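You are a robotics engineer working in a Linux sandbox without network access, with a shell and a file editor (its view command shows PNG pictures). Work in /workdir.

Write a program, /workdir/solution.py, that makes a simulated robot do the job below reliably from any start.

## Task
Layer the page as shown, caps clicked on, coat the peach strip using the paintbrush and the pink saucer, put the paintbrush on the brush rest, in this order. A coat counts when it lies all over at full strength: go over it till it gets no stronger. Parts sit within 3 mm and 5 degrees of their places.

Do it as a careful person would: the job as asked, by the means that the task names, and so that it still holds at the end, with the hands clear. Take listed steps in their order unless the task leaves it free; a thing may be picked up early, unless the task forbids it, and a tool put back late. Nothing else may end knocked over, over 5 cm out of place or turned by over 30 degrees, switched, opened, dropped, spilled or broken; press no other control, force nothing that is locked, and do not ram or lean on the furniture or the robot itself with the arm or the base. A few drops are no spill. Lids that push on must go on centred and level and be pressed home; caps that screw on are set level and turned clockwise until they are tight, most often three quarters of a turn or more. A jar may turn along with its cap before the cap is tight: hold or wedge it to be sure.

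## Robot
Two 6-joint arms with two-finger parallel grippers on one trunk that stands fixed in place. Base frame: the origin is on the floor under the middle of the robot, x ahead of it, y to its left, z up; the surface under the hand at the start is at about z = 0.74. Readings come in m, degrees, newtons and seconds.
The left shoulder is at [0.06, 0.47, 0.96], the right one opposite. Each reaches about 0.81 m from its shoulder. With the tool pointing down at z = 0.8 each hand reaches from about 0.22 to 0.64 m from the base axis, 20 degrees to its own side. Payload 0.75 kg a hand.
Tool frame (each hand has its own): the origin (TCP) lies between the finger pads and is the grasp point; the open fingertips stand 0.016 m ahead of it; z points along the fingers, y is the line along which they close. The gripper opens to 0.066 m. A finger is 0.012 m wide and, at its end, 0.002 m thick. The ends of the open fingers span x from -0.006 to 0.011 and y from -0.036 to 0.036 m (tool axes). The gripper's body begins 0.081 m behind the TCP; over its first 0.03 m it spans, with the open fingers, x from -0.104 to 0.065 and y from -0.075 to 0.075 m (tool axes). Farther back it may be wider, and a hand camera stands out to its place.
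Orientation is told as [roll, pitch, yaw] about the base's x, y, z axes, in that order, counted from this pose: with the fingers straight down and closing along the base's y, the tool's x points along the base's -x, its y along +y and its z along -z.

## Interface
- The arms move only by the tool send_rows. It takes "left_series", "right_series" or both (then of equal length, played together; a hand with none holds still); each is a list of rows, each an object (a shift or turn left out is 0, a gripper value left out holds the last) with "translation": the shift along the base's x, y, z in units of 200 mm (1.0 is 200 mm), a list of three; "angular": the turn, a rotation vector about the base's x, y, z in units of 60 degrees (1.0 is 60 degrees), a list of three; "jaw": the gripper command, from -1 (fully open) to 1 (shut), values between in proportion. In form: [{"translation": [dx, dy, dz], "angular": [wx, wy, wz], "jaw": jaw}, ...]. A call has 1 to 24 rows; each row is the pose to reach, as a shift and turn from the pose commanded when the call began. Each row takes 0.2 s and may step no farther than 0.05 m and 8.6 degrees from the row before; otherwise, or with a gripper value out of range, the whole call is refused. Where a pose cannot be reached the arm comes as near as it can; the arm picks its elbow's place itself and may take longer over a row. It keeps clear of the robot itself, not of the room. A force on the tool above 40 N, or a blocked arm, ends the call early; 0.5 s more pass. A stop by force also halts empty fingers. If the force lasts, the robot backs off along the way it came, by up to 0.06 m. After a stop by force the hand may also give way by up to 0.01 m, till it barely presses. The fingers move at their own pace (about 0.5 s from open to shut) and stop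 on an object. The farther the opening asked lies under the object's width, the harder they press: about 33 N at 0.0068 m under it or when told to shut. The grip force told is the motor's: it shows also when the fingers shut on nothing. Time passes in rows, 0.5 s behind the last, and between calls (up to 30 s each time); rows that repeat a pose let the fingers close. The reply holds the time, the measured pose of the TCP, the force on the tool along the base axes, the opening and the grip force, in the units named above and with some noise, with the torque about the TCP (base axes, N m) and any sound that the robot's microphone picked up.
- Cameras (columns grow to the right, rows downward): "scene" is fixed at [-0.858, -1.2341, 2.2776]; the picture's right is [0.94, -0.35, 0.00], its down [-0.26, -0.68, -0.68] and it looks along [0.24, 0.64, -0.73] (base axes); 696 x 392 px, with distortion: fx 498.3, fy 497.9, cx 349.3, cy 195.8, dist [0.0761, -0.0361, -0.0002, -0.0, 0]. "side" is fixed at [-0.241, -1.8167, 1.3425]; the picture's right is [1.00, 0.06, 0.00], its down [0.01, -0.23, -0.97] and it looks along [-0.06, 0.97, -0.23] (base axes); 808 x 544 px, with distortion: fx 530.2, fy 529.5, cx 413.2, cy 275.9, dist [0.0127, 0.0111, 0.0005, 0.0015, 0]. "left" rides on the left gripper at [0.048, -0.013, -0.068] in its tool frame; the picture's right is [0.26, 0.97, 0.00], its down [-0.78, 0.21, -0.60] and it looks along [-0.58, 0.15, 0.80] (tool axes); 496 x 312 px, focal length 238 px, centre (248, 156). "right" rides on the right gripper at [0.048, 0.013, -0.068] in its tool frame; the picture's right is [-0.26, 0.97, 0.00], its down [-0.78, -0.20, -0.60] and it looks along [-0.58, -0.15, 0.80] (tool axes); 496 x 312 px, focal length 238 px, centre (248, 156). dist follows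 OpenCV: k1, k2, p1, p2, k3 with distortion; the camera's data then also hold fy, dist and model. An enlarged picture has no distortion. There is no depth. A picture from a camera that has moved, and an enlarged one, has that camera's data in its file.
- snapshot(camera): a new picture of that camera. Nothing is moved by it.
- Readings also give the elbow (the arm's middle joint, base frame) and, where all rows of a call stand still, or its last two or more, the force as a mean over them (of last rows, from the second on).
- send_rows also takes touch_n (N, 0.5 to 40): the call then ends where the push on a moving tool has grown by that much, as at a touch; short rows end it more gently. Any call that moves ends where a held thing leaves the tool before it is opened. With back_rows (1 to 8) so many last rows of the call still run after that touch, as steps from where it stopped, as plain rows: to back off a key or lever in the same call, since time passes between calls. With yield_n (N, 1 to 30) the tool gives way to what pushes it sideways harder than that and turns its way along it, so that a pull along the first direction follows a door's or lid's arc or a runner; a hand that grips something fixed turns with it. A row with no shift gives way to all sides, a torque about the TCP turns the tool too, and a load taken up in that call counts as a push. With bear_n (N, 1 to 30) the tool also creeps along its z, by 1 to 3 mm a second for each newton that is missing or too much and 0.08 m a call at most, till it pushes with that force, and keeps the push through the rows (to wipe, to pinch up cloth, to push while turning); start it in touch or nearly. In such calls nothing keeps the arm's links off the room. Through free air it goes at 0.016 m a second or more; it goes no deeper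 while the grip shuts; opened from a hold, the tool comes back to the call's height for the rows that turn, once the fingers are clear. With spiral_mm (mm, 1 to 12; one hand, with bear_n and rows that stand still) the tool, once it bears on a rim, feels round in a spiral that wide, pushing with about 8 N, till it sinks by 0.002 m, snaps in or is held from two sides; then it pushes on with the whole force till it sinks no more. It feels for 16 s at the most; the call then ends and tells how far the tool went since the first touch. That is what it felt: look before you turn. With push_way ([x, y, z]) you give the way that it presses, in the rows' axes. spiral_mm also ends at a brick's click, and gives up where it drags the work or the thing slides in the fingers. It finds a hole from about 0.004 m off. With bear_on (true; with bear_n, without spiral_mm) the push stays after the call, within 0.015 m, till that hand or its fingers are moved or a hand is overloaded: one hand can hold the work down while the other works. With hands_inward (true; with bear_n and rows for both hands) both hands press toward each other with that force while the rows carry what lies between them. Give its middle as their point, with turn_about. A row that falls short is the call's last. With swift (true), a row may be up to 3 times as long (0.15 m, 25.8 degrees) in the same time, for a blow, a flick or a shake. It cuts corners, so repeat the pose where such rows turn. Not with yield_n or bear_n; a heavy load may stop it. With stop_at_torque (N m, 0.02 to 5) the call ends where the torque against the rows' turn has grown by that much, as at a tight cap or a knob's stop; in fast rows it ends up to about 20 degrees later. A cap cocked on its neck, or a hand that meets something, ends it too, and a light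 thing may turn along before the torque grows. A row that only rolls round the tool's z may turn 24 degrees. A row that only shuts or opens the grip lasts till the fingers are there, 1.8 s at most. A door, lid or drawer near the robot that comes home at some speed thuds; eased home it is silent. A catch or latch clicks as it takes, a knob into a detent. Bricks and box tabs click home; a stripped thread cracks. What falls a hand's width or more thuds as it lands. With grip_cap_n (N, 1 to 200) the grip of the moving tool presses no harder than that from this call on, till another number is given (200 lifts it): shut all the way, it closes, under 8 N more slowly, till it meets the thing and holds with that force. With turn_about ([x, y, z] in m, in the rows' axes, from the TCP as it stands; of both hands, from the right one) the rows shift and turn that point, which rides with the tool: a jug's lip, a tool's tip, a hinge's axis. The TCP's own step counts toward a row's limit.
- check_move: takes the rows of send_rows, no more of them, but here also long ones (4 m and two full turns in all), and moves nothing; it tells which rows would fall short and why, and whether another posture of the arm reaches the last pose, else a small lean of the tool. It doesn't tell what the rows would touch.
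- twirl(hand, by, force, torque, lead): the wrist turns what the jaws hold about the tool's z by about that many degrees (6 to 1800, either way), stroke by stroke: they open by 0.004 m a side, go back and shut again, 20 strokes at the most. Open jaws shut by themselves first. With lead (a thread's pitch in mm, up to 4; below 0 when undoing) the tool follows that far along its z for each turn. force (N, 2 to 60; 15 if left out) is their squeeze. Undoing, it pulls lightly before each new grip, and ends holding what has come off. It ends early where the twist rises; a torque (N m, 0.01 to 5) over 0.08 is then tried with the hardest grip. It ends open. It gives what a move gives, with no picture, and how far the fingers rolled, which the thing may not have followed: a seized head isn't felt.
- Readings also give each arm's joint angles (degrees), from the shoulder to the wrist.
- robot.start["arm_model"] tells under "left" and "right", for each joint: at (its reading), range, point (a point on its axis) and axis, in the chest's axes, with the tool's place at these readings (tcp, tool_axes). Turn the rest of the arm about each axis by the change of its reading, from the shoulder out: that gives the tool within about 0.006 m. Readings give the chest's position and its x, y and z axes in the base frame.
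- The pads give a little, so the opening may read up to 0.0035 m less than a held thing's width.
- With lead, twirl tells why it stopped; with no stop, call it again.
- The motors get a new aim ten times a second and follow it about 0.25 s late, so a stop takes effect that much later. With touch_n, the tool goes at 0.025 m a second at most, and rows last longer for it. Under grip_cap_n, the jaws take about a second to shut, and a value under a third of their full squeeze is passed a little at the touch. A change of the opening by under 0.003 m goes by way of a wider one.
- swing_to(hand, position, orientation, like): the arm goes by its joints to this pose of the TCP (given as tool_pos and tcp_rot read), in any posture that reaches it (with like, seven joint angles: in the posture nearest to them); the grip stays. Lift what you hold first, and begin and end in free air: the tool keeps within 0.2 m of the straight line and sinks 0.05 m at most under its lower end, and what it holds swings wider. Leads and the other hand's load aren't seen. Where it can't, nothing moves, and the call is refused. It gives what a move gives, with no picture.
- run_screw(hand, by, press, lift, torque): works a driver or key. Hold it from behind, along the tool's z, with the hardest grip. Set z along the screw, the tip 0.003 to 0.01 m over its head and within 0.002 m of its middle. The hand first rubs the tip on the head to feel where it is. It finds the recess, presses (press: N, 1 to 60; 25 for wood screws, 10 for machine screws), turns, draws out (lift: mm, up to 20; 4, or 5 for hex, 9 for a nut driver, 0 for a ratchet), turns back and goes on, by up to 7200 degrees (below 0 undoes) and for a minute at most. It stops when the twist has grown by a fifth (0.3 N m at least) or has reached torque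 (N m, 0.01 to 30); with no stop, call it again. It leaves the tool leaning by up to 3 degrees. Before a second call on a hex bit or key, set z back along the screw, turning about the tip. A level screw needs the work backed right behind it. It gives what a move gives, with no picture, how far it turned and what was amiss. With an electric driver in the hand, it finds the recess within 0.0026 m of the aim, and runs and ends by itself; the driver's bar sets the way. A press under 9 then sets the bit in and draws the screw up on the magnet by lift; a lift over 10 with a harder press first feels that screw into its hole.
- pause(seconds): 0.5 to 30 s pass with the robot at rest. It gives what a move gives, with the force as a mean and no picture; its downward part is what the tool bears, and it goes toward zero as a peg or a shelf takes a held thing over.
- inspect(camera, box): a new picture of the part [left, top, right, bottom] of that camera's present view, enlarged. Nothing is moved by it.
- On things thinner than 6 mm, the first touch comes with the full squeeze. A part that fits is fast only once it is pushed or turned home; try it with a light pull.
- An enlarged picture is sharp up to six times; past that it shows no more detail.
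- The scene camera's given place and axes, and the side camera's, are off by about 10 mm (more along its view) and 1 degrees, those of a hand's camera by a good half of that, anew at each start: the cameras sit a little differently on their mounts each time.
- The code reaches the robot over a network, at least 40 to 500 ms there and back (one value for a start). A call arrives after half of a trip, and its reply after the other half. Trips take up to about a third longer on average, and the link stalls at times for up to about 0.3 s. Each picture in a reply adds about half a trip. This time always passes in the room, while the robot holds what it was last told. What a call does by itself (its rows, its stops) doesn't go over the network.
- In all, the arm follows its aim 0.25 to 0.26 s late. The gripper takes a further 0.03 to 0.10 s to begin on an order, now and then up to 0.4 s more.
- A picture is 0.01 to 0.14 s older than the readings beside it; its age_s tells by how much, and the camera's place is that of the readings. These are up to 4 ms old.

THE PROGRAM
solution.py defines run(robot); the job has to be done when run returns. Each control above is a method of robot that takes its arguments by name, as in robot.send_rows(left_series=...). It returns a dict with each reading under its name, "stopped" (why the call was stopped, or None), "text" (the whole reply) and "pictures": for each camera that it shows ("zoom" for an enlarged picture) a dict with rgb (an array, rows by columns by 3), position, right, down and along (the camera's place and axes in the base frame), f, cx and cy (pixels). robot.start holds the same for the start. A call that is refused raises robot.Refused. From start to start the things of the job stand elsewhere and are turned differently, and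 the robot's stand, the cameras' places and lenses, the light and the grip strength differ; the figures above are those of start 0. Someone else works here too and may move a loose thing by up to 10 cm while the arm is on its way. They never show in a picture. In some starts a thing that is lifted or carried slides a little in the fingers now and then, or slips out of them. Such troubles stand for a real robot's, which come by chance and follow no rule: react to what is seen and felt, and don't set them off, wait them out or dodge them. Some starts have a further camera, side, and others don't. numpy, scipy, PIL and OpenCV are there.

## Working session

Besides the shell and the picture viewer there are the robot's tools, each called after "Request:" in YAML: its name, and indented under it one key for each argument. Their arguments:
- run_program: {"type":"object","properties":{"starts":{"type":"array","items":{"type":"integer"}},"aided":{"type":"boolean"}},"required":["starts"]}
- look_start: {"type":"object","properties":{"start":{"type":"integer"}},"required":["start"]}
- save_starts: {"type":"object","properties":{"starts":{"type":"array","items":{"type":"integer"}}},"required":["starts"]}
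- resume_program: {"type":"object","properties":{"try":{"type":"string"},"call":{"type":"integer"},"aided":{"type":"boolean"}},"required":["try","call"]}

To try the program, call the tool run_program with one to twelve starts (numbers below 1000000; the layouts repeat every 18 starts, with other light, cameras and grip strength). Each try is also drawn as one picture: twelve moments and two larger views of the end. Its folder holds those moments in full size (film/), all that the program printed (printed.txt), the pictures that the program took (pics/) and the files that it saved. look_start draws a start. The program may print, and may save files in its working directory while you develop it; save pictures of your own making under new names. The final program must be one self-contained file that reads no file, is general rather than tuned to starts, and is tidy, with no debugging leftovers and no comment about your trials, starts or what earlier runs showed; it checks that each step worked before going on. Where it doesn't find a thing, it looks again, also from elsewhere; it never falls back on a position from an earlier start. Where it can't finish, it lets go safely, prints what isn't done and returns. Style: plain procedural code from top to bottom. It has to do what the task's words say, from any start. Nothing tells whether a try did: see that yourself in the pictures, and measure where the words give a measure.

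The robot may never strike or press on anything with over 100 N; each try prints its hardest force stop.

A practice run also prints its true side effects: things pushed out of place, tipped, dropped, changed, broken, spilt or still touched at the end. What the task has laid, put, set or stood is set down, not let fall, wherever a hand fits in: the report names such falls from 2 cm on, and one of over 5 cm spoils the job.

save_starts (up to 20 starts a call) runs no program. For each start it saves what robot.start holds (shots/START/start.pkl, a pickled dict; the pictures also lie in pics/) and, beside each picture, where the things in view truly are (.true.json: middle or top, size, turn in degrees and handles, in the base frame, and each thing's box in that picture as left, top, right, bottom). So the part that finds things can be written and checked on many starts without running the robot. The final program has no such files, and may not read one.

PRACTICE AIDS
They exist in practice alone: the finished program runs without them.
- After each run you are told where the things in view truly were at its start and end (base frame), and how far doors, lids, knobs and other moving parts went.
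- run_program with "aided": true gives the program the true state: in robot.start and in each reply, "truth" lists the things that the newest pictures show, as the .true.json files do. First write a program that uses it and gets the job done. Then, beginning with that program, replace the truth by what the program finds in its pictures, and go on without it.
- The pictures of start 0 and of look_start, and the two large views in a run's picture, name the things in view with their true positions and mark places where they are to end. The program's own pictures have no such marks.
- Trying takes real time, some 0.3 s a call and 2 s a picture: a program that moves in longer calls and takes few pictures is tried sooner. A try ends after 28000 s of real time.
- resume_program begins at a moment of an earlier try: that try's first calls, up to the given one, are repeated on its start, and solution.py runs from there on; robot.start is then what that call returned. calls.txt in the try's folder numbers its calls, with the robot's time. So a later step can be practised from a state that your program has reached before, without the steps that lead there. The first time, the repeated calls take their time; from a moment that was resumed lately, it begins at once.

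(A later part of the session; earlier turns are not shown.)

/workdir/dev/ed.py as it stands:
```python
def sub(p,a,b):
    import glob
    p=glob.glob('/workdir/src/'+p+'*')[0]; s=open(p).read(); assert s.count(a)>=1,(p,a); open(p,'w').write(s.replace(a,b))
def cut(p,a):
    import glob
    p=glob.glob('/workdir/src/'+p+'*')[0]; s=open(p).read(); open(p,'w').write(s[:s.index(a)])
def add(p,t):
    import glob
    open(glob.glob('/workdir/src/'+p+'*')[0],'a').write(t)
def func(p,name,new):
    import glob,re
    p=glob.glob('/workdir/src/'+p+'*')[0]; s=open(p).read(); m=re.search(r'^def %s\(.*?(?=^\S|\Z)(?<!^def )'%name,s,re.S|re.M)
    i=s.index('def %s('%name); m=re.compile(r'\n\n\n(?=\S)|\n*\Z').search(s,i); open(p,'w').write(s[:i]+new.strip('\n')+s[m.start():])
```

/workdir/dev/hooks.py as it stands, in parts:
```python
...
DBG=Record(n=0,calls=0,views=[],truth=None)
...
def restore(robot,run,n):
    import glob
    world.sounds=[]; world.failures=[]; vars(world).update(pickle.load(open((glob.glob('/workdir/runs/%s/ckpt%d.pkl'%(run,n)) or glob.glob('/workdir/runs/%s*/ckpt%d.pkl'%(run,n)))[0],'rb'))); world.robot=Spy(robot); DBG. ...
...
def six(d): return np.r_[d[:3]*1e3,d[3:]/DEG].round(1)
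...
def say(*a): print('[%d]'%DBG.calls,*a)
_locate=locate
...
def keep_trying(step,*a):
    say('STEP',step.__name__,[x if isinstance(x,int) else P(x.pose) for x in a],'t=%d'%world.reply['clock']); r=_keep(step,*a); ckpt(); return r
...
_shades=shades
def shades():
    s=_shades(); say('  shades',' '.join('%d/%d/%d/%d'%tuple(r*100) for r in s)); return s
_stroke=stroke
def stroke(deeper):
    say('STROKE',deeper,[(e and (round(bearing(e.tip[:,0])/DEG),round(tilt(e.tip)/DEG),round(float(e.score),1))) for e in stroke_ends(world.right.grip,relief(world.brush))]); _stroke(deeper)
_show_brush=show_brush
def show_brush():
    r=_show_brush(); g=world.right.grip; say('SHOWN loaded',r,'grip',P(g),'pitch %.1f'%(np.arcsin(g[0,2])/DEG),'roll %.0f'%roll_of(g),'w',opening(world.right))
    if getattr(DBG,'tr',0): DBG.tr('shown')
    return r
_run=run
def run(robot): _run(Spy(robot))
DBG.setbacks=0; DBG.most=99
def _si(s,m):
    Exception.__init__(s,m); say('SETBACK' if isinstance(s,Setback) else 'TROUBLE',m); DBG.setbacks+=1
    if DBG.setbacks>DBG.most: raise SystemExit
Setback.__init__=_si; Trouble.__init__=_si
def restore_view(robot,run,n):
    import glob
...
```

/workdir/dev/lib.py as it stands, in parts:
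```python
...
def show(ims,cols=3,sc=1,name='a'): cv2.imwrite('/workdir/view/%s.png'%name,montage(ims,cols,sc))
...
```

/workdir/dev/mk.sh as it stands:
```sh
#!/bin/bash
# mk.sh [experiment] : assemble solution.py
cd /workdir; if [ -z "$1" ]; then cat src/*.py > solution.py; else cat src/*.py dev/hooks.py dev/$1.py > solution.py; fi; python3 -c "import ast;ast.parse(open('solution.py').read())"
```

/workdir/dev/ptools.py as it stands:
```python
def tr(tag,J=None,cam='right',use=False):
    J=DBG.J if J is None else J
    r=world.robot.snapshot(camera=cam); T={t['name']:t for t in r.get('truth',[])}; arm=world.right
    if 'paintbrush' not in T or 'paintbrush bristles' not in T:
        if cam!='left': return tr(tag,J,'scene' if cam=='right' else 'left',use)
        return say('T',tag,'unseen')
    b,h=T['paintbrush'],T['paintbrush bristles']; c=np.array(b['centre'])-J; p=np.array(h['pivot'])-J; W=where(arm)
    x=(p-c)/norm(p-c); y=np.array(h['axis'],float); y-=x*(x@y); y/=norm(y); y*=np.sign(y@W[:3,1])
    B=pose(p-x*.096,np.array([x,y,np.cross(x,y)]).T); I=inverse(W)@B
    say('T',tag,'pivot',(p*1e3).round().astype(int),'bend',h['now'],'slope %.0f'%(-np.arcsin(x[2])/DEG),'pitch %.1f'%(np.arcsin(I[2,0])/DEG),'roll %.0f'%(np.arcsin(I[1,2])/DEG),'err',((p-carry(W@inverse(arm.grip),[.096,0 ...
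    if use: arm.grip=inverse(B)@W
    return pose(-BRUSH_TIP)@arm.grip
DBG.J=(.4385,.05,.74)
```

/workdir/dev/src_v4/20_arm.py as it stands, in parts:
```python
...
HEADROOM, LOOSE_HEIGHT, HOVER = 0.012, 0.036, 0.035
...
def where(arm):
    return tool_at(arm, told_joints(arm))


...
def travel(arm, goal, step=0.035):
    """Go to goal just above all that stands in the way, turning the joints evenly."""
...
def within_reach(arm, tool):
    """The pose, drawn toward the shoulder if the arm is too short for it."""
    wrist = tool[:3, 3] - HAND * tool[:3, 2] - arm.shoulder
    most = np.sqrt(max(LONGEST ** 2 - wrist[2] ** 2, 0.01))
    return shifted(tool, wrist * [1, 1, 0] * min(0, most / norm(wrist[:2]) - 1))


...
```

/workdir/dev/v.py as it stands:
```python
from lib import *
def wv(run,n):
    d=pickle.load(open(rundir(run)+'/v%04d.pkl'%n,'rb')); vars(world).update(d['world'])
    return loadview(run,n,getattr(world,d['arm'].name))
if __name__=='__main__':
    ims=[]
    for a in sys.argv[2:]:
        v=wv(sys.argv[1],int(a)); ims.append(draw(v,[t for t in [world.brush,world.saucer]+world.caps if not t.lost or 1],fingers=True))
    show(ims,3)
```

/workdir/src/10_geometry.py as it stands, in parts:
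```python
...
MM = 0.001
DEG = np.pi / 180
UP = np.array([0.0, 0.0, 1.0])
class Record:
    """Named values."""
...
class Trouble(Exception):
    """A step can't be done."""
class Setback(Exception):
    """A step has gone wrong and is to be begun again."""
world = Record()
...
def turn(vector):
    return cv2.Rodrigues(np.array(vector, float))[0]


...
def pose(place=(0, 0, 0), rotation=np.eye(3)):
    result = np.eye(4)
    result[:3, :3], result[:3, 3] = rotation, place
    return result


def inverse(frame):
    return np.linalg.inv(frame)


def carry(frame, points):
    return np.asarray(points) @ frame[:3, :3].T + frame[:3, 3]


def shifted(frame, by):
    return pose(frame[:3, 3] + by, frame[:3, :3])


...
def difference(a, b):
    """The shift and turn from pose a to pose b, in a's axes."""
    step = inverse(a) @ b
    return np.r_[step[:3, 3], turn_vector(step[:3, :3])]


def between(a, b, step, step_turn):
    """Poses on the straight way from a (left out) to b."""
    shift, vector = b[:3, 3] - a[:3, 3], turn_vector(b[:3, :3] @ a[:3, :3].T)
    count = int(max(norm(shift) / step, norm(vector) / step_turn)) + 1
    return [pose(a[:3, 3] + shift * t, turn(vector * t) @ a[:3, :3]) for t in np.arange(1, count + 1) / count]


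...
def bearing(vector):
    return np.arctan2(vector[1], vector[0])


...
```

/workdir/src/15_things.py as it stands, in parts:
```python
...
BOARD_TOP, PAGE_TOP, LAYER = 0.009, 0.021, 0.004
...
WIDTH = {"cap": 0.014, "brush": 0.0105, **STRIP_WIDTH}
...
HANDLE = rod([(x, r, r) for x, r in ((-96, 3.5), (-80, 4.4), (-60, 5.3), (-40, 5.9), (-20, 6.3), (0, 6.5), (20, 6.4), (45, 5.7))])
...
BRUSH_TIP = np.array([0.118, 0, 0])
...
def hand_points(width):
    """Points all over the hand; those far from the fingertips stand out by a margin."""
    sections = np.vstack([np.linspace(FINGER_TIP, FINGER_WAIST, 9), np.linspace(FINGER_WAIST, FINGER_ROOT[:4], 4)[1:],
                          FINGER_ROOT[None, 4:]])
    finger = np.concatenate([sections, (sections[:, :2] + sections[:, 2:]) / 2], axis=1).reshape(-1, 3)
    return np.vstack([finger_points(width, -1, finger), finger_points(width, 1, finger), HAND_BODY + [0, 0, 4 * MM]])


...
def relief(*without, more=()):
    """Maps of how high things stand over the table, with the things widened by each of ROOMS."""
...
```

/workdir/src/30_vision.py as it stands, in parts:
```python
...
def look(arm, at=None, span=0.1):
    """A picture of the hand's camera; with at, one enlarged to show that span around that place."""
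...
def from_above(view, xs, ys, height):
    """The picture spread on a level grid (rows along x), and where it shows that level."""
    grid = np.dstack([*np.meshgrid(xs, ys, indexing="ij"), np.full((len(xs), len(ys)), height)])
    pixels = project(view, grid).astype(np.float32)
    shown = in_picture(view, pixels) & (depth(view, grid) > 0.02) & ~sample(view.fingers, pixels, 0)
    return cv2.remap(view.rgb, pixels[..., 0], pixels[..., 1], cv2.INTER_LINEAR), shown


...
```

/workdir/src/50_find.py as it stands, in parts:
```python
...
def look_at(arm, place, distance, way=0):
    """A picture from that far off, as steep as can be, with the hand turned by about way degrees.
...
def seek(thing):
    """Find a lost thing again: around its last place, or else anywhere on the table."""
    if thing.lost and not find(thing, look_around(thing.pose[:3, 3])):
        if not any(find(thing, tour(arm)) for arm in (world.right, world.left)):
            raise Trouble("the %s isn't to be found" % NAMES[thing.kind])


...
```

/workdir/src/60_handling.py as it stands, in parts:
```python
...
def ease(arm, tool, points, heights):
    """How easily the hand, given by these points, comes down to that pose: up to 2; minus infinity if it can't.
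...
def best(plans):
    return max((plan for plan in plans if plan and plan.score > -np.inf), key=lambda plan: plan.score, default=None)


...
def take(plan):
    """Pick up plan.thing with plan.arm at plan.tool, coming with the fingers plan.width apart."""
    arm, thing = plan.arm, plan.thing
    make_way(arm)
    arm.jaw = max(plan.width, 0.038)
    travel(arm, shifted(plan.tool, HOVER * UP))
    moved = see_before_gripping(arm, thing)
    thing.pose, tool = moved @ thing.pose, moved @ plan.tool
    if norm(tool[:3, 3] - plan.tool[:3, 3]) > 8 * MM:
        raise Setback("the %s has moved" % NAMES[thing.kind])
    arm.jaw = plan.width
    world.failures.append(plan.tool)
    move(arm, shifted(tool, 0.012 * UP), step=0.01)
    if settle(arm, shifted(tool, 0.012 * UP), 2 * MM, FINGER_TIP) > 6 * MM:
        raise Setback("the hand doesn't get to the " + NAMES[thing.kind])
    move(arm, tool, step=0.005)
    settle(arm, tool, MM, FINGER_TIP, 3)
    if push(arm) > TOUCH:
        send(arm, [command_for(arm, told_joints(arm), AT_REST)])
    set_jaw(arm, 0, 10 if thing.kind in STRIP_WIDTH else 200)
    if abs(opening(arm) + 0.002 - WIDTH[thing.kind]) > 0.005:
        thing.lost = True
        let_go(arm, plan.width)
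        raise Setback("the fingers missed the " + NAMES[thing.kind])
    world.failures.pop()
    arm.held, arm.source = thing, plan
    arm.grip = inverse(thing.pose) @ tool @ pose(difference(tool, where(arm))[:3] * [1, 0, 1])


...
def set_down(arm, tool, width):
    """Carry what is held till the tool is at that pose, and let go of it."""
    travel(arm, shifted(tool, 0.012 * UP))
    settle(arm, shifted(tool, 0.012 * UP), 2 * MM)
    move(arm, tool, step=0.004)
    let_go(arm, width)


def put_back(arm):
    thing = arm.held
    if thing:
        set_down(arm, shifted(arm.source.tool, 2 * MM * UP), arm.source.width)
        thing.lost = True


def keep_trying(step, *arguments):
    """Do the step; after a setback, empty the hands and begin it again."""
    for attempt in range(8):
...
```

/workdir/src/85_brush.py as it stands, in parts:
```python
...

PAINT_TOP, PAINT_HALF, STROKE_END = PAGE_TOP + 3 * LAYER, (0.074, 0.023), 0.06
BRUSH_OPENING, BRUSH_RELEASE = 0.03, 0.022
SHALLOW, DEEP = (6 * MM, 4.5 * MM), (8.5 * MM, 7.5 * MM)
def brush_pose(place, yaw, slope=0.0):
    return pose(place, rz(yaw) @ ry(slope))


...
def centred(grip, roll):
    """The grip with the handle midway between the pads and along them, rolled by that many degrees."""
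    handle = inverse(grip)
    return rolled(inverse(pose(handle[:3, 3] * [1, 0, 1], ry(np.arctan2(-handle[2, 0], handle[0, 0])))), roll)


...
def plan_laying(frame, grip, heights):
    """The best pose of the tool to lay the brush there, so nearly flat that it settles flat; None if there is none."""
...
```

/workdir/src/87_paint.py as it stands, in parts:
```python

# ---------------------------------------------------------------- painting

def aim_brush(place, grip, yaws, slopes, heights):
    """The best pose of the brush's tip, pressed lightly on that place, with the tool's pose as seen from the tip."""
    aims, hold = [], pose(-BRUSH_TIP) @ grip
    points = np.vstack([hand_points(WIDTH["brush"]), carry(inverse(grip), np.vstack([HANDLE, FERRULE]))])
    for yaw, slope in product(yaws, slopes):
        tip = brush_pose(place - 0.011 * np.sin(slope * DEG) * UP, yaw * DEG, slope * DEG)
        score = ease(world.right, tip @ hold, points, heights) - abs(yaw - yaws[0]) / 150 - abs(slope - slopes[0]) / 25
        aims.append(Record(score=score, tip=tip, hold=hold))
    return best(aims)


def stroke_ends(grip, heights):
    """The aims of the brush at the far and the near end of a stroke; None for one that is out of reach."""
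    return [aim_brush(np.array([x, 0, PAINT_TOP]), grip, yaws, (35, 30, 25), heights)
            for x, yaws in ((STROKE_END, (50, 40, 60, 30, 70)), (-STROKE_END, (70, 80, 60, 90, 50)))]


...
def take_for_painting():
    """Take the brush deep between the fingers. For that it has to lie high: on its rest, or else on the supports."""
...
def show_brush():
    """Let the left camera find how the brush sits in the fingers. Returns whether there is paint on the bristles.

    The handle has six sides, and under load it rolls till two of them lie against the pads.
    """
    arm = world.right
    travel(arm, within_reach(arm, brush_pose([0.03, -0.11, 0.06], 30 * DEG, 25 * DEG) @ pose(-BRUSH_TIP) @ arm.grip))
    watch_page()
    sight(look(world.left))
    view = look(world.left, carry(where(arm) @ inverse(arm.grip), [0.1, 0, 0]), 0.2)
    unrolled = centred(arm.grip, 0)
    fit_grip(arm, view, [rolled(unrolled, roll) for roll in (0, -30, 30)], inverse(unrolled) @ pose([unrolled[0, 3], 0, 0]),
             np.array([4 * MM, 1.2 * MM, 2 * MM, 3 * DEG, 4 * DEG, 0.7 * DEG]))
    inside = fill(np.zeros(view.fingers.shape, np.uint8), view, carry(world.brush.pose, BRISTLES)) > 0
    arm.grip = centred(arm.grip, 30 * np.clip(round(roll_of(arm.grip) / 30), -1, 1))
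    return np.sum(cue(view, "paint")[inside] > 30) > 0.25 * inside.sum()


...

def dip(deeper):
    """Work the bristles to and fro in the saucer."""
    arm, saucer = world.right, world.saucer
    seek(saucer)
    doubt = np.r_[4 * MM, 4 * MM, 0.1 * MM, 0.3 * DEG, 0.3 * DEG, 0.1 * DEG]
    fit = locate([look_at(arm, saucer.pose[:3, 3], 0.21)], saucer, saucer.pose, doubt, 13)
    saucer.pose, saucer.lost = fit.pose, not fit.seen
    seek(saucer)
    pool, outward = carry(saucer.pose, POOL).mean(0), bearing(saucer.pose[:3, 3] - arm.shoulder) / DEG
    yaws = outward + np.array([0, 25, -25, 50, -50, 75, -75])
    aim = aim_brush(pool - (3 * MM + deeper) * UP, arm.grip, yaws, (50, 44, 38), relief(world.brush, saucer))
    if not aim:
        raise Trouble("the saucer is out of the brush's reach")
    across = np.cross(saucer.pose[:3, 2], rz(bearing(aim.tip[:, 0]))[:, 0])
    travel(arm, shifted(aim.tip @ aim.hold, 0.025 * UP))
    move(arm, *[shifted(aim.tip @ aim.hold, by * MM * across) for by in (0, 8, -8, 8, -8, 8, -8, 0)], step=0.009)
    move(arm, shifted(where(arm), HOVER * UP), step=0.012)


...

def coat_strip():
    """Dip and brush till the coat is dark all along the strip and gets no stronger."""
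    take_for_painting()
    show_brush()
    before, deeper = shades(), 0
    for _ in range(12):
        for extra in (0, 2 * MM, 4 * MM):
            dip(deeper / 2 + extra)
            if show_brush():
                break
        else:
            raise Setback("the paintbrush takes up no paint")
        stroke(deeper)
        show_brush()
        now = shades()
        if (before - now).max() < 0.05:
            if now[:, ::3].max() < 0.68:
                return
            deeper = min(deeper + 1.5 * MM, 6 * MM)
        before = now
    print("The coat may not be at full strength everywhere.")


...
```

Request:
resume_program:
  try: "055_start0"
  call: 477
  aided: true

```text
start 0: the program ran to its end; ended at 856 s after 31 calls; force stops 0; side effects: page brush is still touched; picture: runs/057_start0/film.png
truly, at the start (base frame, m): blue strip middle [0.44, 0.275, 0.763], turned -90.0 degrees; blue strip middle [0.44, -0.1, 0.763], turned -90.0 degrees; black strip middle [0.44, 0.355, 0.763], turned -90.0 degrees; black strip middle [0.44, 0.425, 0.763], turned -90.0 degrees; peach strip middle [0.44, 0.188, 0.763], turned -90.0 degrees; post cap middle [0.461, -0.264, 0.755], turned 53.0 degrees; post cap middle [0.576, -0.062, 0.755], turned -141.0 degrees; post cap middle [0.283, 0.088, 0.747], turned 86.0 degrees; post cap middle [0.49, -0.226, 0.755], turned -106.0 degrees; post cap middle [0.407, -0.405, 0.746], turned 103.0 degrees; paintbrush middle [0.514, -0.193, 0.769], turned 171.0 degrees; pink saucer middle [0.496, -0.38, 0.753], turned 12.0 degrees; brush rest top [0.415, -0.185, 0.765], turned 90.0 degrees; paintbrush bristles middle [0.41, -0.177, 0.773], turned to 0.1 degrees (shut -45.0, open 45.0);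 journal with brass posts middle [0.44, 0.05, 0.765], turned -90.0 degrees; brown work board middle [0.44, 0.05, 0.755], turned -90.0 degrees
truly, at the end (base frame, m): blue strip middle [0.438, 0.09, 0.763], turned -90.0 degrees; blue strip middle [0.438, 0.01, 0.763], turned -90.0 degrees; black strip middle [0.438, 0.09, 0.767], turned -90.0 degrees; black strip middle [0.438, 0.009, 0.767], turned -90.0 degrees; peach strip middle [0.438, 0.051, 0.771], turned -90.0 degrees; post cap middle [0.353, 0.01, 0.776], turned 99.0 degrees; post cap middle [0.525, 0.09, 0.776], turned -168.0 degrees; post cap middle [0.525, 0.01, 0.776], turned -26.0 degrees; post cap middle [0.353, 0.05, 0.78], turned 127.0 degrees; post cap middle [0.353, 0.09, 0.776], turned -73.0 degrees; post cap middle [0.525, 0.05, 0.78], turned -168.0 degrees; paintbrush middle [0.374, -0.115, 0.851], turned 31.0 degrees; pink saucer middle [0.496, -0.381, 0.753], turned 12.0 degrees; brush rest top [0.414, -0.185, 0.765], turned 90.0 degrees; paintbrush bristles middle [0.457, -0.065, 0.809], turned to 0.1 degrees (shut -45.0, open 45.0); journal with brass posts middle [0.439, 0.05, 0.765], turned -90.0 degrees
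truly, parts that move: paintbrush bristles turns from -45 (shut) to 45 (open) degrees: 0.1 at the start, -21.4 to 0.1 on the way, 0.1 at the end
[478] [  55 -430   14] [-0.0104 -0.2268  0.9739]
[479] T pre pivot [  18 -118   65] bend 0.1 slope 28 pitch 41.4 roll -32 err [ 3.3  2.1 -3.8]
[482] T dab 2 pivot [  42 -437   24] bend -13.5 slope 24 pitch 41.4 roll -32 err [ 0.5 -0.1 -1.4]
[484] T rub pivot [  44 -440   24] bend -12.8 slope 24 pitch 41.4 roll -32 err [-0.1 -0.8 -0.9]
[488] SHOWN loaded False grip [-26   3   5] pitch 41.6 roll -30 w 0.0083
[489] T pre pivot [  14 -122   68] bend 0.1 slope 25 pitch 41.5 roll -32 err [ 1.   0.2 -0.8]
[492] T dab 4 pivot [  43 -436   23] bend -16.1 slope 24 pitch 41.7 roll -32 err [ 0.   0.4 -1.3]
[493] T pause pivot [  43 -436   23] bend -15.5 slope 24 pitch 41.7 roll -32 err [ 0.1  0.2 -1.3]
[497] SHOWN loaded False grip [-27   2   4] pitch 40.6 roll -30 w 0.0083
[498] T pre pivot [  12 -120   65] bend 0.1 slope 25 pitch 41.3 roll -32 err [ 0.6 -2.2 -2.6]
[501] T dab 4 pivot [  43 -437   22] bend -21.2 slope 23 pitch 40.4 roll -32 err [ 0.4 -0.2  0.3]
[503] T rub pivot [  45 -437   25] bend -10.1 slope 22 pitch 39.2 roll -31 err [0.7 0.4 2.5]
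[507] SHOWN loaded True grip [-27   3   6] pitch 37.6 roll -30 w 0.0083
```

```bash
cd /workdir/dev; cat > t33.py <<'EOF'
from v import *
ims=[]
for a in sys.argv[1:]:
    r,n=a.split(':'); v=wv(r,int(n))
    top,_=from_above(v,np.arange(-.11,.11,.0004),np.arange(-.04,.04,.0004),PAINT_TOP)
    im=np.ascontiguousarray(top.transpose(1,0,2)[::-1,:,::-1]).clip(0,255).astype(np.uint8); cv2.putText(im,a,(3,14),0,.5,(0,255,255),1); ims.append(im)
show(ims,2)
EOF
python3 t33.py 055:525 055:548 055:571 055:594 053:621 053:807
```

```text
(no output)
```

View /workdir/view/a.png

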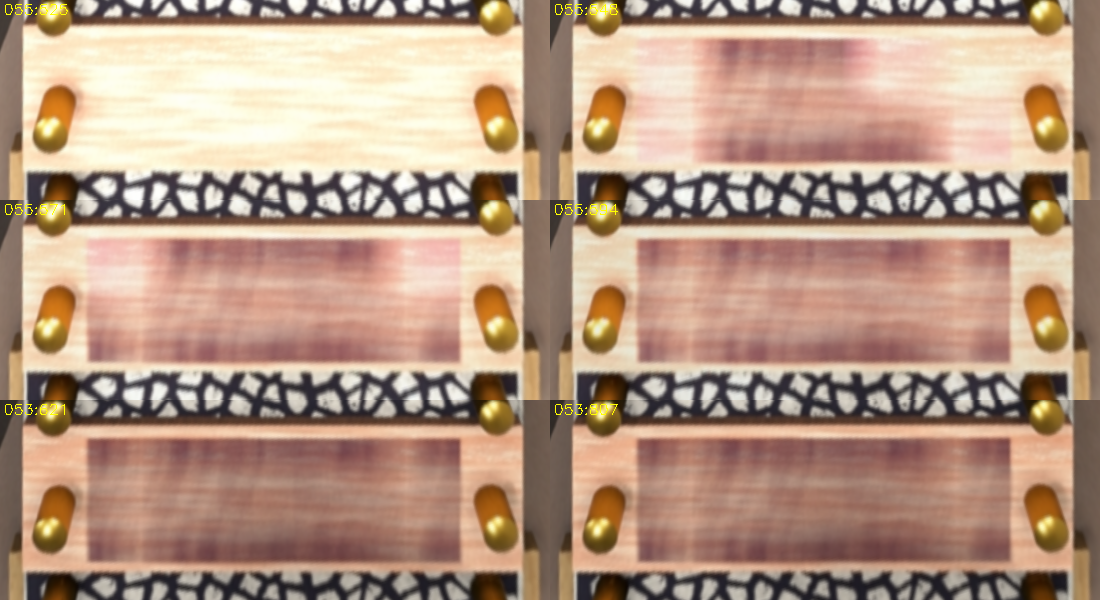

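```bash
cd /workdir/dev; cp -r ../src src_v5; cat > e62.py <<'EOF'
from ed import *
sub('85','PAINT_TOP, PAINT_HALF, STROKE_END = PAGE_TOP + 3 * LAYER, (0.074, 0.023), 0.06\n','')
sub('87','''# ---------------------------------------------------------------- painting
''','''# ---------------------------------------------------------------- painting

PAINT_TOP, STROKE_END, STROKE_LANES = PAGE_TOP + 3 * LAYER, 0.061, (-7 * MM, 12 * MM)
FULL_STRENGTH = 0.78

''')
func('87','aim_brush','''
def aim_brush(surface, grip, yaws, slopes, heights):
    """The best pose of the brush's tip, pressed lightly on the surface's origin, with the tool's pose as seen from the tip."""
    aims, hold = [], pose(-BRUSH_TIP) @ grip
    points = np.vstack([hand_points(WIDTH["brush"]), carry(inverse(grip), HANDLE)])
    for yaw, slope in product(yaws, slopes):
        tip = surface @ brush_pose(-0.011 * np.sin(slope * DEG) * UP, yaw * DEG, slope * DEG)
        score = ease(world.right, tip @ hold, points, heights) - abs(yaw - yaws[0]) / 150 - abs(slope - slopes[0]) / 25
        aims.append(Record(score=score, tip=tip, hold=hold))
    return best(aims)
''')
sub('87','aim_brush(np.array([x, 0, PAINT_TOP]), grip,','aim_brush(pose([x, 0, PAINT_TOP]), grip,')
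sub('87','brush_pose([0.03, -0.11, 0.06], 30 * DEG, 25 * DEG) @ pose(-BRUSH_TIP) @ arm.grip))','brush_pose([0.03, -0.11, 0.06], 20 * DEG, 25 * DEG) @ pose(-BRUSH_TIP) @ centred(arm.grip, 30)))')
func('87','shades','''
def shades():
    """How light the coat is against the bare ends of the strip, in six patches along either edge."""
    view = look(world.left, [0, 0, PAINT_TOP], 0.26)
    coated, bare = (from_above(view, xs * MM, np.r_[-22:-11, 12:23] * MM, PAINT_TOP)[0][..., 1:].sum(-1)
                    for xs in (np.arange(-73.5, 74), np.r_[-97:-78, 79:98]))
    return cv2.resize(coated, (2, 6), interpolation=cv2.INTER_AREA) / np.percentile(bare, 65)
''')
func('87','dip','''
def dip(deeper):
    """Press the bristles flat in the saucer, and work them to and fro."""
    arm, saucer = world.right, world.saucer
    seek(saucer)
    doubt = np.r_[4 * MM, 4 * MM, 0.1 * MM, 0.3 * DEG, 0.3 * DEG, 0.1 * DEG]
    fit = locate([look_at(arm, saucer.pose[:3, 3], 0.21)], saucer, saucer.pose, doubt, 13)
    saucer.pose, saucer.lost = fit.pose, not fit.seen
    seek(saucer)
    pool = pose(carry(saucer.pose, -deeper * UP), turn(np.cross(UP, saucer.pose[:3, 2])))
    yaws = bearing(pool[:3, 3] - arm.shoulder) / DEG + np.array([0, 25, -25, 50, -50, 75, -75])
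    aim = aim_brush(pool, arm.grip, yaws, (52, 46, 40, 34), relief(world.brush, saucer))
    if not aim:
        raise Trouble("the saucer is out of the brush's reach")
    travel(arm, shifted(aim.tip @ aim.hold, 0.025 * UP))
    move(arm, *[aim.tip @ pose([0, by * MM, 0]) @ aim.hold for by in (0, 8, -8, 8, -8, 0)], step=0.009)
    move(arm, shifted(where(arm), HOVER * UP), step=0.012)
''')
func('87','stroke','''
def stroke(deeper):
    """Brush down one side of the strip and up the other, three times over."""
    arm = world.right
    ends = stroke_ends(arm.grip, relief(world.brush))
    if not all(ends):
        raise Setback("the paintbrush has shifted in the fingers")
    corners = [shifted(ends[end].tip, [0, STROKE_LANES[lane], -deeper]) for end, lane in ((0, 0), (0, 1), (1, 1), (1, 0))]
    tips, hold = corners[:1], ends[0].hold
    for corner in 3 * (corners[1:] + corners[:1]):
        tips += between(tips[-1], corner, 0.012, 5 * DEG)
    travel(arm, shifted(tips[0] @ hold, 0.02 * UP))
    move(arm, *[within_reach(arm, tip @ hold) for tip in tips], step=0.016)
    move(arm, shifted(where(arm), HOVER * UP), step=0.012)
''')
func('87','coat_strip','''
def coat_strip():
    """Dip and brush till the coat is dark all along the strip and gets no stronger; press harder where a round adds nothing."""
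    take_for_painting()
    show_brush()
    before, deeper = shades(), 0
    for _ in range(14):
        dip(deeper)
        if show_brush():
            stroke(deeper / 4)
            show_brush()
        now = shades()
        if (before - now).max() < 0.05:
            if now.max() < FULL_STRENGTH:
                return
            deeper = min(deeper + 2 * MM, 8 * MM)
        before = now
    print("The coat may not be at full strength everywhere.")
''')
sub('60','arm.held, arm.source = thing, plan\n','arm.held, arm.source = thing, Record(pose=thing.pose, tool=tool, width=plan.width)\n')
func('60','put_back','''
def put_back(arm):
    """Set what is held down where it came from."""
    thing = arm.held
    if thing:
        laying = thing is world.brush and plan_laying(arm.source.pose, arm.grip, relief(thing))
        set_down(arm, laying.tool if laying else shifted(arm.source.tool, 2 * MM * UP), arm.source.width)
        thing.lost = True
''')
EOF
python3 e62.py; sed -i "s|' '.join('%d/%d/%d/%d'%tuple(r\*100) for r in s)|' '.join('%d/%d'%tuple(r*100) for r in s)|" hooks.py
cat ptools.py > x28.py; cat >> x28.py <<'EOF'
DBG.deep=1; DBG.most=1; DBG.tr=tr
_move=move
def move(arm,*goals,**k):
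    who=sys._getframe(1).f_code.co_name
    if who=='dip' and len(goals)>1: _move(arm,*goals,**k); tr('dip')
    elif who=='stroke' and len(goals)>1: _move(arm,*goals[:7],**k); tr('mid'); _move(arm,*goals[7:],**k); tr('end')
    else: _move(arm,*goals,**k)
_locate2=locate
def locate(views,thing,*a,**k): return (_locate if thing is world.right.held else _locate2)(views,thing,*a,**k)
def run(robot):
    restore(robot,'044',454); world.saucer.lost=True; seek(world.saucer)
    keep_trying(coat_strip); keep_trying(rest_brush); keep_trying(withdraw)
EOF
./mk.sh x28
```

```text
(no output)
```

Request:
resume_program:
  try: "044_start0"
  call: 454
  aided: true

```text
start 0: the program ran to its end; ended at 982 s after 101 calls; force stops 0; side effects: none; picture: runs/058_start0/film.png
truly, at the start (base frame, m): blue strip middle [0.44, 0.275, 0.763], turned -90.0 degrees; blue strip middle [0.44, -0.1, 0.763], turned -90.0 degrees; black strip middle [0.44, 0.355, 0.763], turned -90.0 degrees; black strip middle [0.44, 0.425, 0.763], turned -90.0 degrees; peach strip middle [0.44, 0.188, 0.763], turned -90.0 degrees; post cap middle [0.461, -0.264, 0.755], turned 53.0 degrees; post cap middle [0.576, -0.062, 0.755], turned -141.0 degrees; post cap middle [0.283, 0.088, 0.747], turned 86.0 degrees; post cap middle [0.49, -0.226, 0.755], turned -106.0 degrees; post cap middle [0.407, -0.405, 0.746], turned 103.0 degrees; paintbrush middle [0.514, -0.193, 0.769], turned 171.0 degrees; pink saucer middle [0.496, -0.38, 0.753], turned 12.0 degrees; brush rest top [0.415, -0.185, 0.765], turned 90.0 degrees; paintbrush bristles middle [0.41, -0.177, 0.773], turned to 0.1 degrees (shut -45.0, open 45.0); journal with brass posts middle [0.44, 0.05, 0.765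], turned -90.0 degrees; brown work board middle [0.44, 0.05, 0.755], turned -90.0 degrees
truly, at the end (base frame, m): blue strip middle [0.438, 0.09, 0.763], turned -90.0 degrees; blue strip middle [0.438, 0.01, 0.763], turned -90.0 degrees; black strip middle [0.438, 0.09, 0.767], turned -90.0 degrees; black strip middle [0.438, 0.009, 0.767], turned -90.0 degrees; peach strip middle [0.438, 0.051, 0.771], turned -90.0 degrees; post cap middle [0.353, 0.01, 0.776], turned 99.0 degrees; post cap middle [0.525, 0.09, 0.776], turned -168.0 degrees; post cap middle [0.525, 0.01, 0.776], turned -26.0 degrees; post cap middle [0.353, 0.05, 0.78], turned 127.0 degrees; post cap middle [0.353, 0.09, 0.776], turned -73.0 degrees; post cap middle [0.525, 0.05, 0.78], turned -168.0 degrees; paintbrush middle [0.415, -0.183, 0.77], turned 0.0 degrees; pink saucer middle [0.496, -0.381, 0.753], turned 12.0 degrees; brush rest top [0.414, -0.185, 0.765], turned 90.0 degrees; paintbrush bristles middle [0.52, -0.182, 0.771], turned to 0.1 degrees (shut -45.0, open 45.0)
truly, parts that move: paintbrush bristles turns from -45 (shut) to 45 (open) degrees: 0.1 at the start, -30.2 to 0.1 on the way, 0.1 at the end
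-28 err [0.5 1.2 0.4]
[485] STROKE 0.0 [(60, 35, 1.9), (70, 35, 2.0)]
[488] T mid pivot [13 -2 40] bend -14.7 slope 34 pitch 30.7 roll -29 err [1.  0.8 0.7]
[493] T end pivot [ 52 -18  44] bend -2.9 slope 33 pitch 29.9 roll -29 err [1.2 2.  1.3]
[497] SHOWN loaded True grip [-25   5   8] pitch 30.9 roll -30 w 0.0083
[498] T shown pivot [  16 -116   72] bend 0.1 slope 24 pitch 30.6 roll -29 err [0.8 1.2 0.2]
[499]   shades 101/102 97/98 98/95 94/94 89/87 64/63
  [501] sight right False [0. 0. 0. 0. 0. 0.] left [0. 0. 0. 0. 0. 0.]
[501]   loc locate saucer [-0.   0.1  0.   0.2 -0.1 -0. ] 69 0.95 True
[504] T dip pivot [  48 -435   26] bend -30.1 slope 45 pitch 28.9 roll -28 err [3.3 1.3 1.7]
[508] SHOWN loaded True grip [-25   5   8] pitch 29.4 roll -30 w 0.0083
[509] T shown pivot [  17 -115   74] bend 0.1 slope 24 pitch 29.3 roll -29 err [1.2 0.9 0.3]
[509] STROKE 0.0 [(60, 35, 1.9), (70, 35, 2.0)]
[512] T mid pivot [11 -3 38] bend -20.6 slope 35 pitch 29.3 roll -29 err [1.4 0.3 0.3]
[517] T end pivot [ 52 -18  44] bend -2.9 slope 34 pitch 28.5 roll -29 err [1.3 1.  0.4]
[521] SHOWN loaded True grip [-25   5   8] pitch 29.4 roll -30 w 0.0083
[522] T shown pivot [  15 -116   73] bend 0.1 slope 24 pitch 28.5 roll -29 err [0.9 0.3 0.8]
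[523]   shades 66/66 61/59 62/58 57/58 61/57 64/64
  [525] sight right False [0. 0. 0. 0. 0. 0.] left [0. 0. 0. 0. 0. 0.]
[525]   loc locate saucer [-0.1 -0.3  0.   0.1  0.   0. ] 79 1.00 True
[528] T dip pivot [  51 -432   28] bend -22.8 slope 43 pitch 24.8 roll -29 err [6.2 4.4 4.6]
[532] SHOWN loaded True grip [-25   5   9] pitch 25.4 roll -30 w 0.0083
[533] T shown pivot [  19 -118   78] bend 0.1 slope 21 pitch 25.6 roll -29 err [0.7 1.1 0.2]
[533] STROKE 0.0 [(70, 35, 1.8), (70, 35, 2.0)]
[536] T mid pivot [12 -2 41] bend -12.1 slope 34 pitch 24.9 roll -29 err [1.3 0.6 0.6]
[541] T end pivot [ 56 -21  44] bend -4.8 slope 34 pitch 24.4 roll -29 err [1.  1.4 1. ]
[545] SHOWN loaded True grip [-25   5   8] pitch 25.3 roll -30 w 0.0083
[546] T shown pivot [  16 -116   72] bend 0.1 slope 24 pitch 24.8 roll -29 err [1.3 0.5 0.7]
[547]   shades 65/65 61/59 62/58 56/58 60/57 63/63
CKPT  547
[547] STEP rest_brush [] t=956
[548]   settle 1.7 mm 0
  [549] let go [ -48.9 -228.6   40.8] F [-0.6, -0.3, 0.2] None w 0.0083 33.3
  [554] sight right True [-1.7  0.2 -0.   0.   0.2  0.1] left [-1.7  0.2 -0.   0.   0.2  0.1]
[554]   loc locate brush [-0.1  0.5 -0.6  1.  -0.5  0.3] 119 0.89 True
CKPT  554
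[554] STEP withdraw [] t=976
CKPT  555
```

```bash
cd /workdir; grep -v "loc fit_grip\|sight" runs/058_start0/printed.txt | cut -c1-220 | head -22
```

```text
[461]   loc locate saucer [-0.9 -0.  -1.6 12.7  0.  -0. ] 138 1.00 True
[461] FIND saucer True [  55 -430   12] 0 13
[461] STEP coat_strip [] t=767
[461] TAKE right brush [  55 -512    9] tilt 3 yaw 30 pitch 40 w 0.03 score 5.04
[464]   loc locate brush [-0.5  0.2  0.  -0.1 -0.1  0.1] 69 0.70 True
[466]   settle 1.0 mm 1
[467]   settle 1.8 mm 0
[469]   held 0.0083 [ 1.8  0.1 -2.8  0.  -0.1 -0.2]
[473] SHOWN loaded False grip [-27  -4   7] pitch 40.3 roll 30 w 0.0083
[474] T shown pivot [  13 -113   68] bend 0.1 slope 27 pitch 40.4 roll -29 err [ 1.2  0.7 -0.6]
[475]   shades 105/104 107/105 111/104 105/106 104/100 103/103
[477]   loc locate saucer [-0.1  0.5  0.   0.2 -0.2  0. ] 78 1.00 True
[480] T dip pivot [  60 -447   33] bend -16.6 slope 41 pitch 31.3 roll -29 err [14.  -8.1  8.6]
[484] SHOWN loaded True grip [-25   5   8] pitch 31.5 roll -30 w 0.0083
[485] T shown pivot [  23 -122   85] bend 0.1 slope 17 pitch 31.3 roll -28 err [0.5 1.2 0.4]
[485] STROKE 0.0 [(60, 35, 1.9), (70, 35, 2.0)]
[488] T mid pivot [13 -2 40] bend -14.7 slope 34 pitch 30.7 roll -29 err [1.  0.8 0.7]
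[493] T end pivot [ 52 -18  44] bend -2.9 slope 33 pitch 29.9 roll -29 err [1.2 2.  1.3]
[497] SHOWN loaded True grip [-25   5   8] pitch 30.9 roll -30 w 0.0083
[498] T shown pivot [  16 -116   72] bend 0.1 slope 24 pitch 30.6 roll -29 err [0.8 1.2 0.2]
[499]   shades 101/102 97/98 98/95 94/94 89/87 64/63
[501]   loc locate saucer [-0.   0.1  0.   0.2 -0.1 -0. ] 69 0.95 True
```

View /workdir/runs/058_start0/film.png

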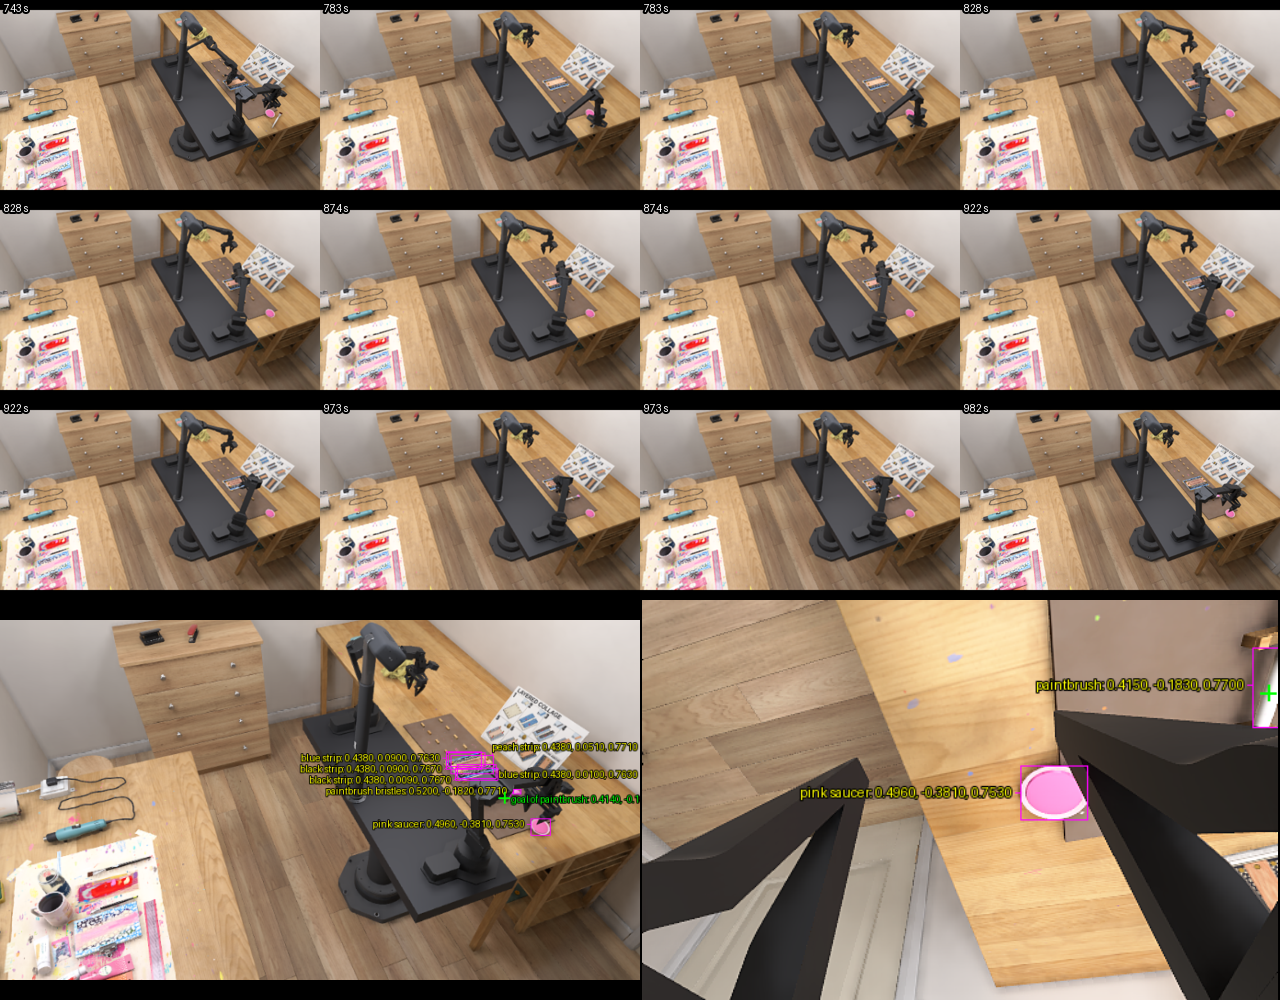

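```bash
cd /workdir/dev; cat > e63.py <<'EOF'
from ed import *
sub('87','''    travel(arm, within_reach(arm, brush_pose([0.03, -0.11, 0.06], 20 * DEG, 25 * DEG) @ pose(-BRUSH_TIP) @ centred(arm.grip, 30)))
''','''    unrolled = centred(arm.grip, 0)
    travel(arm, within_reach(arm, brush_pose([0.03, -0.11, 0.06], 20 * DEG, 25 * DEG) @ pose(-BRUSH_TIP) @ unrolled))
''')
sub('87','''0.2)
    unrolled = centred(arm.grip, 0)
''','''0.2)
''')
EOF
python3 e63.py
cat ptools.py > xf.py; cat >> xf.py <<'EOF'
DBG.deep=1; DBG.most=12
import builtins
LOG=open('log.txt','w'); DBG.short=[]
def print(*a,**k):
    builtins.print(*a,file=LOG,flush=True,**k); s=' '.join(map(str,a))
    if any(w in s for w in ('SETBACK','TROUBLE','Stopped','may not','not drawn')): builtins.print(s[:110])
_locate2=locate
def locate(views,thing,frame,*a,**k):
    f=_locate(views,thing,frame,*a,**k); who=sys._getframe(1).f_code.co_name
    if who not in('fit_cap','fit_grip') and sys._getframe(2).f_code.co_name!='find': say('  loc',who[:12],thing.kind,six(difference(frame,f.pose)),f.count,'%.2f'%f.share,f.seen)
    return f
_fit_grip=fit_grip
def fit_grip(arm,*a):
    g=arm.grip; _fit_grip(arm,*a)
    if arm.held.kind!='brush': say('  grip',arm.held.kind,six(difference(inverse(g),inverse(arm.grip))))
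_run2=run
def run(robot):
    J=[t['centre'] for t in robot.start.get('truth',[]) if 'journal' in t['name']]
    if J: DBG.J=(J[0][0],J[0][1],.74); DBG.tr=tr
    _run2(robot)
EOF
./mk.sh xf
```

```text
(no output)
```

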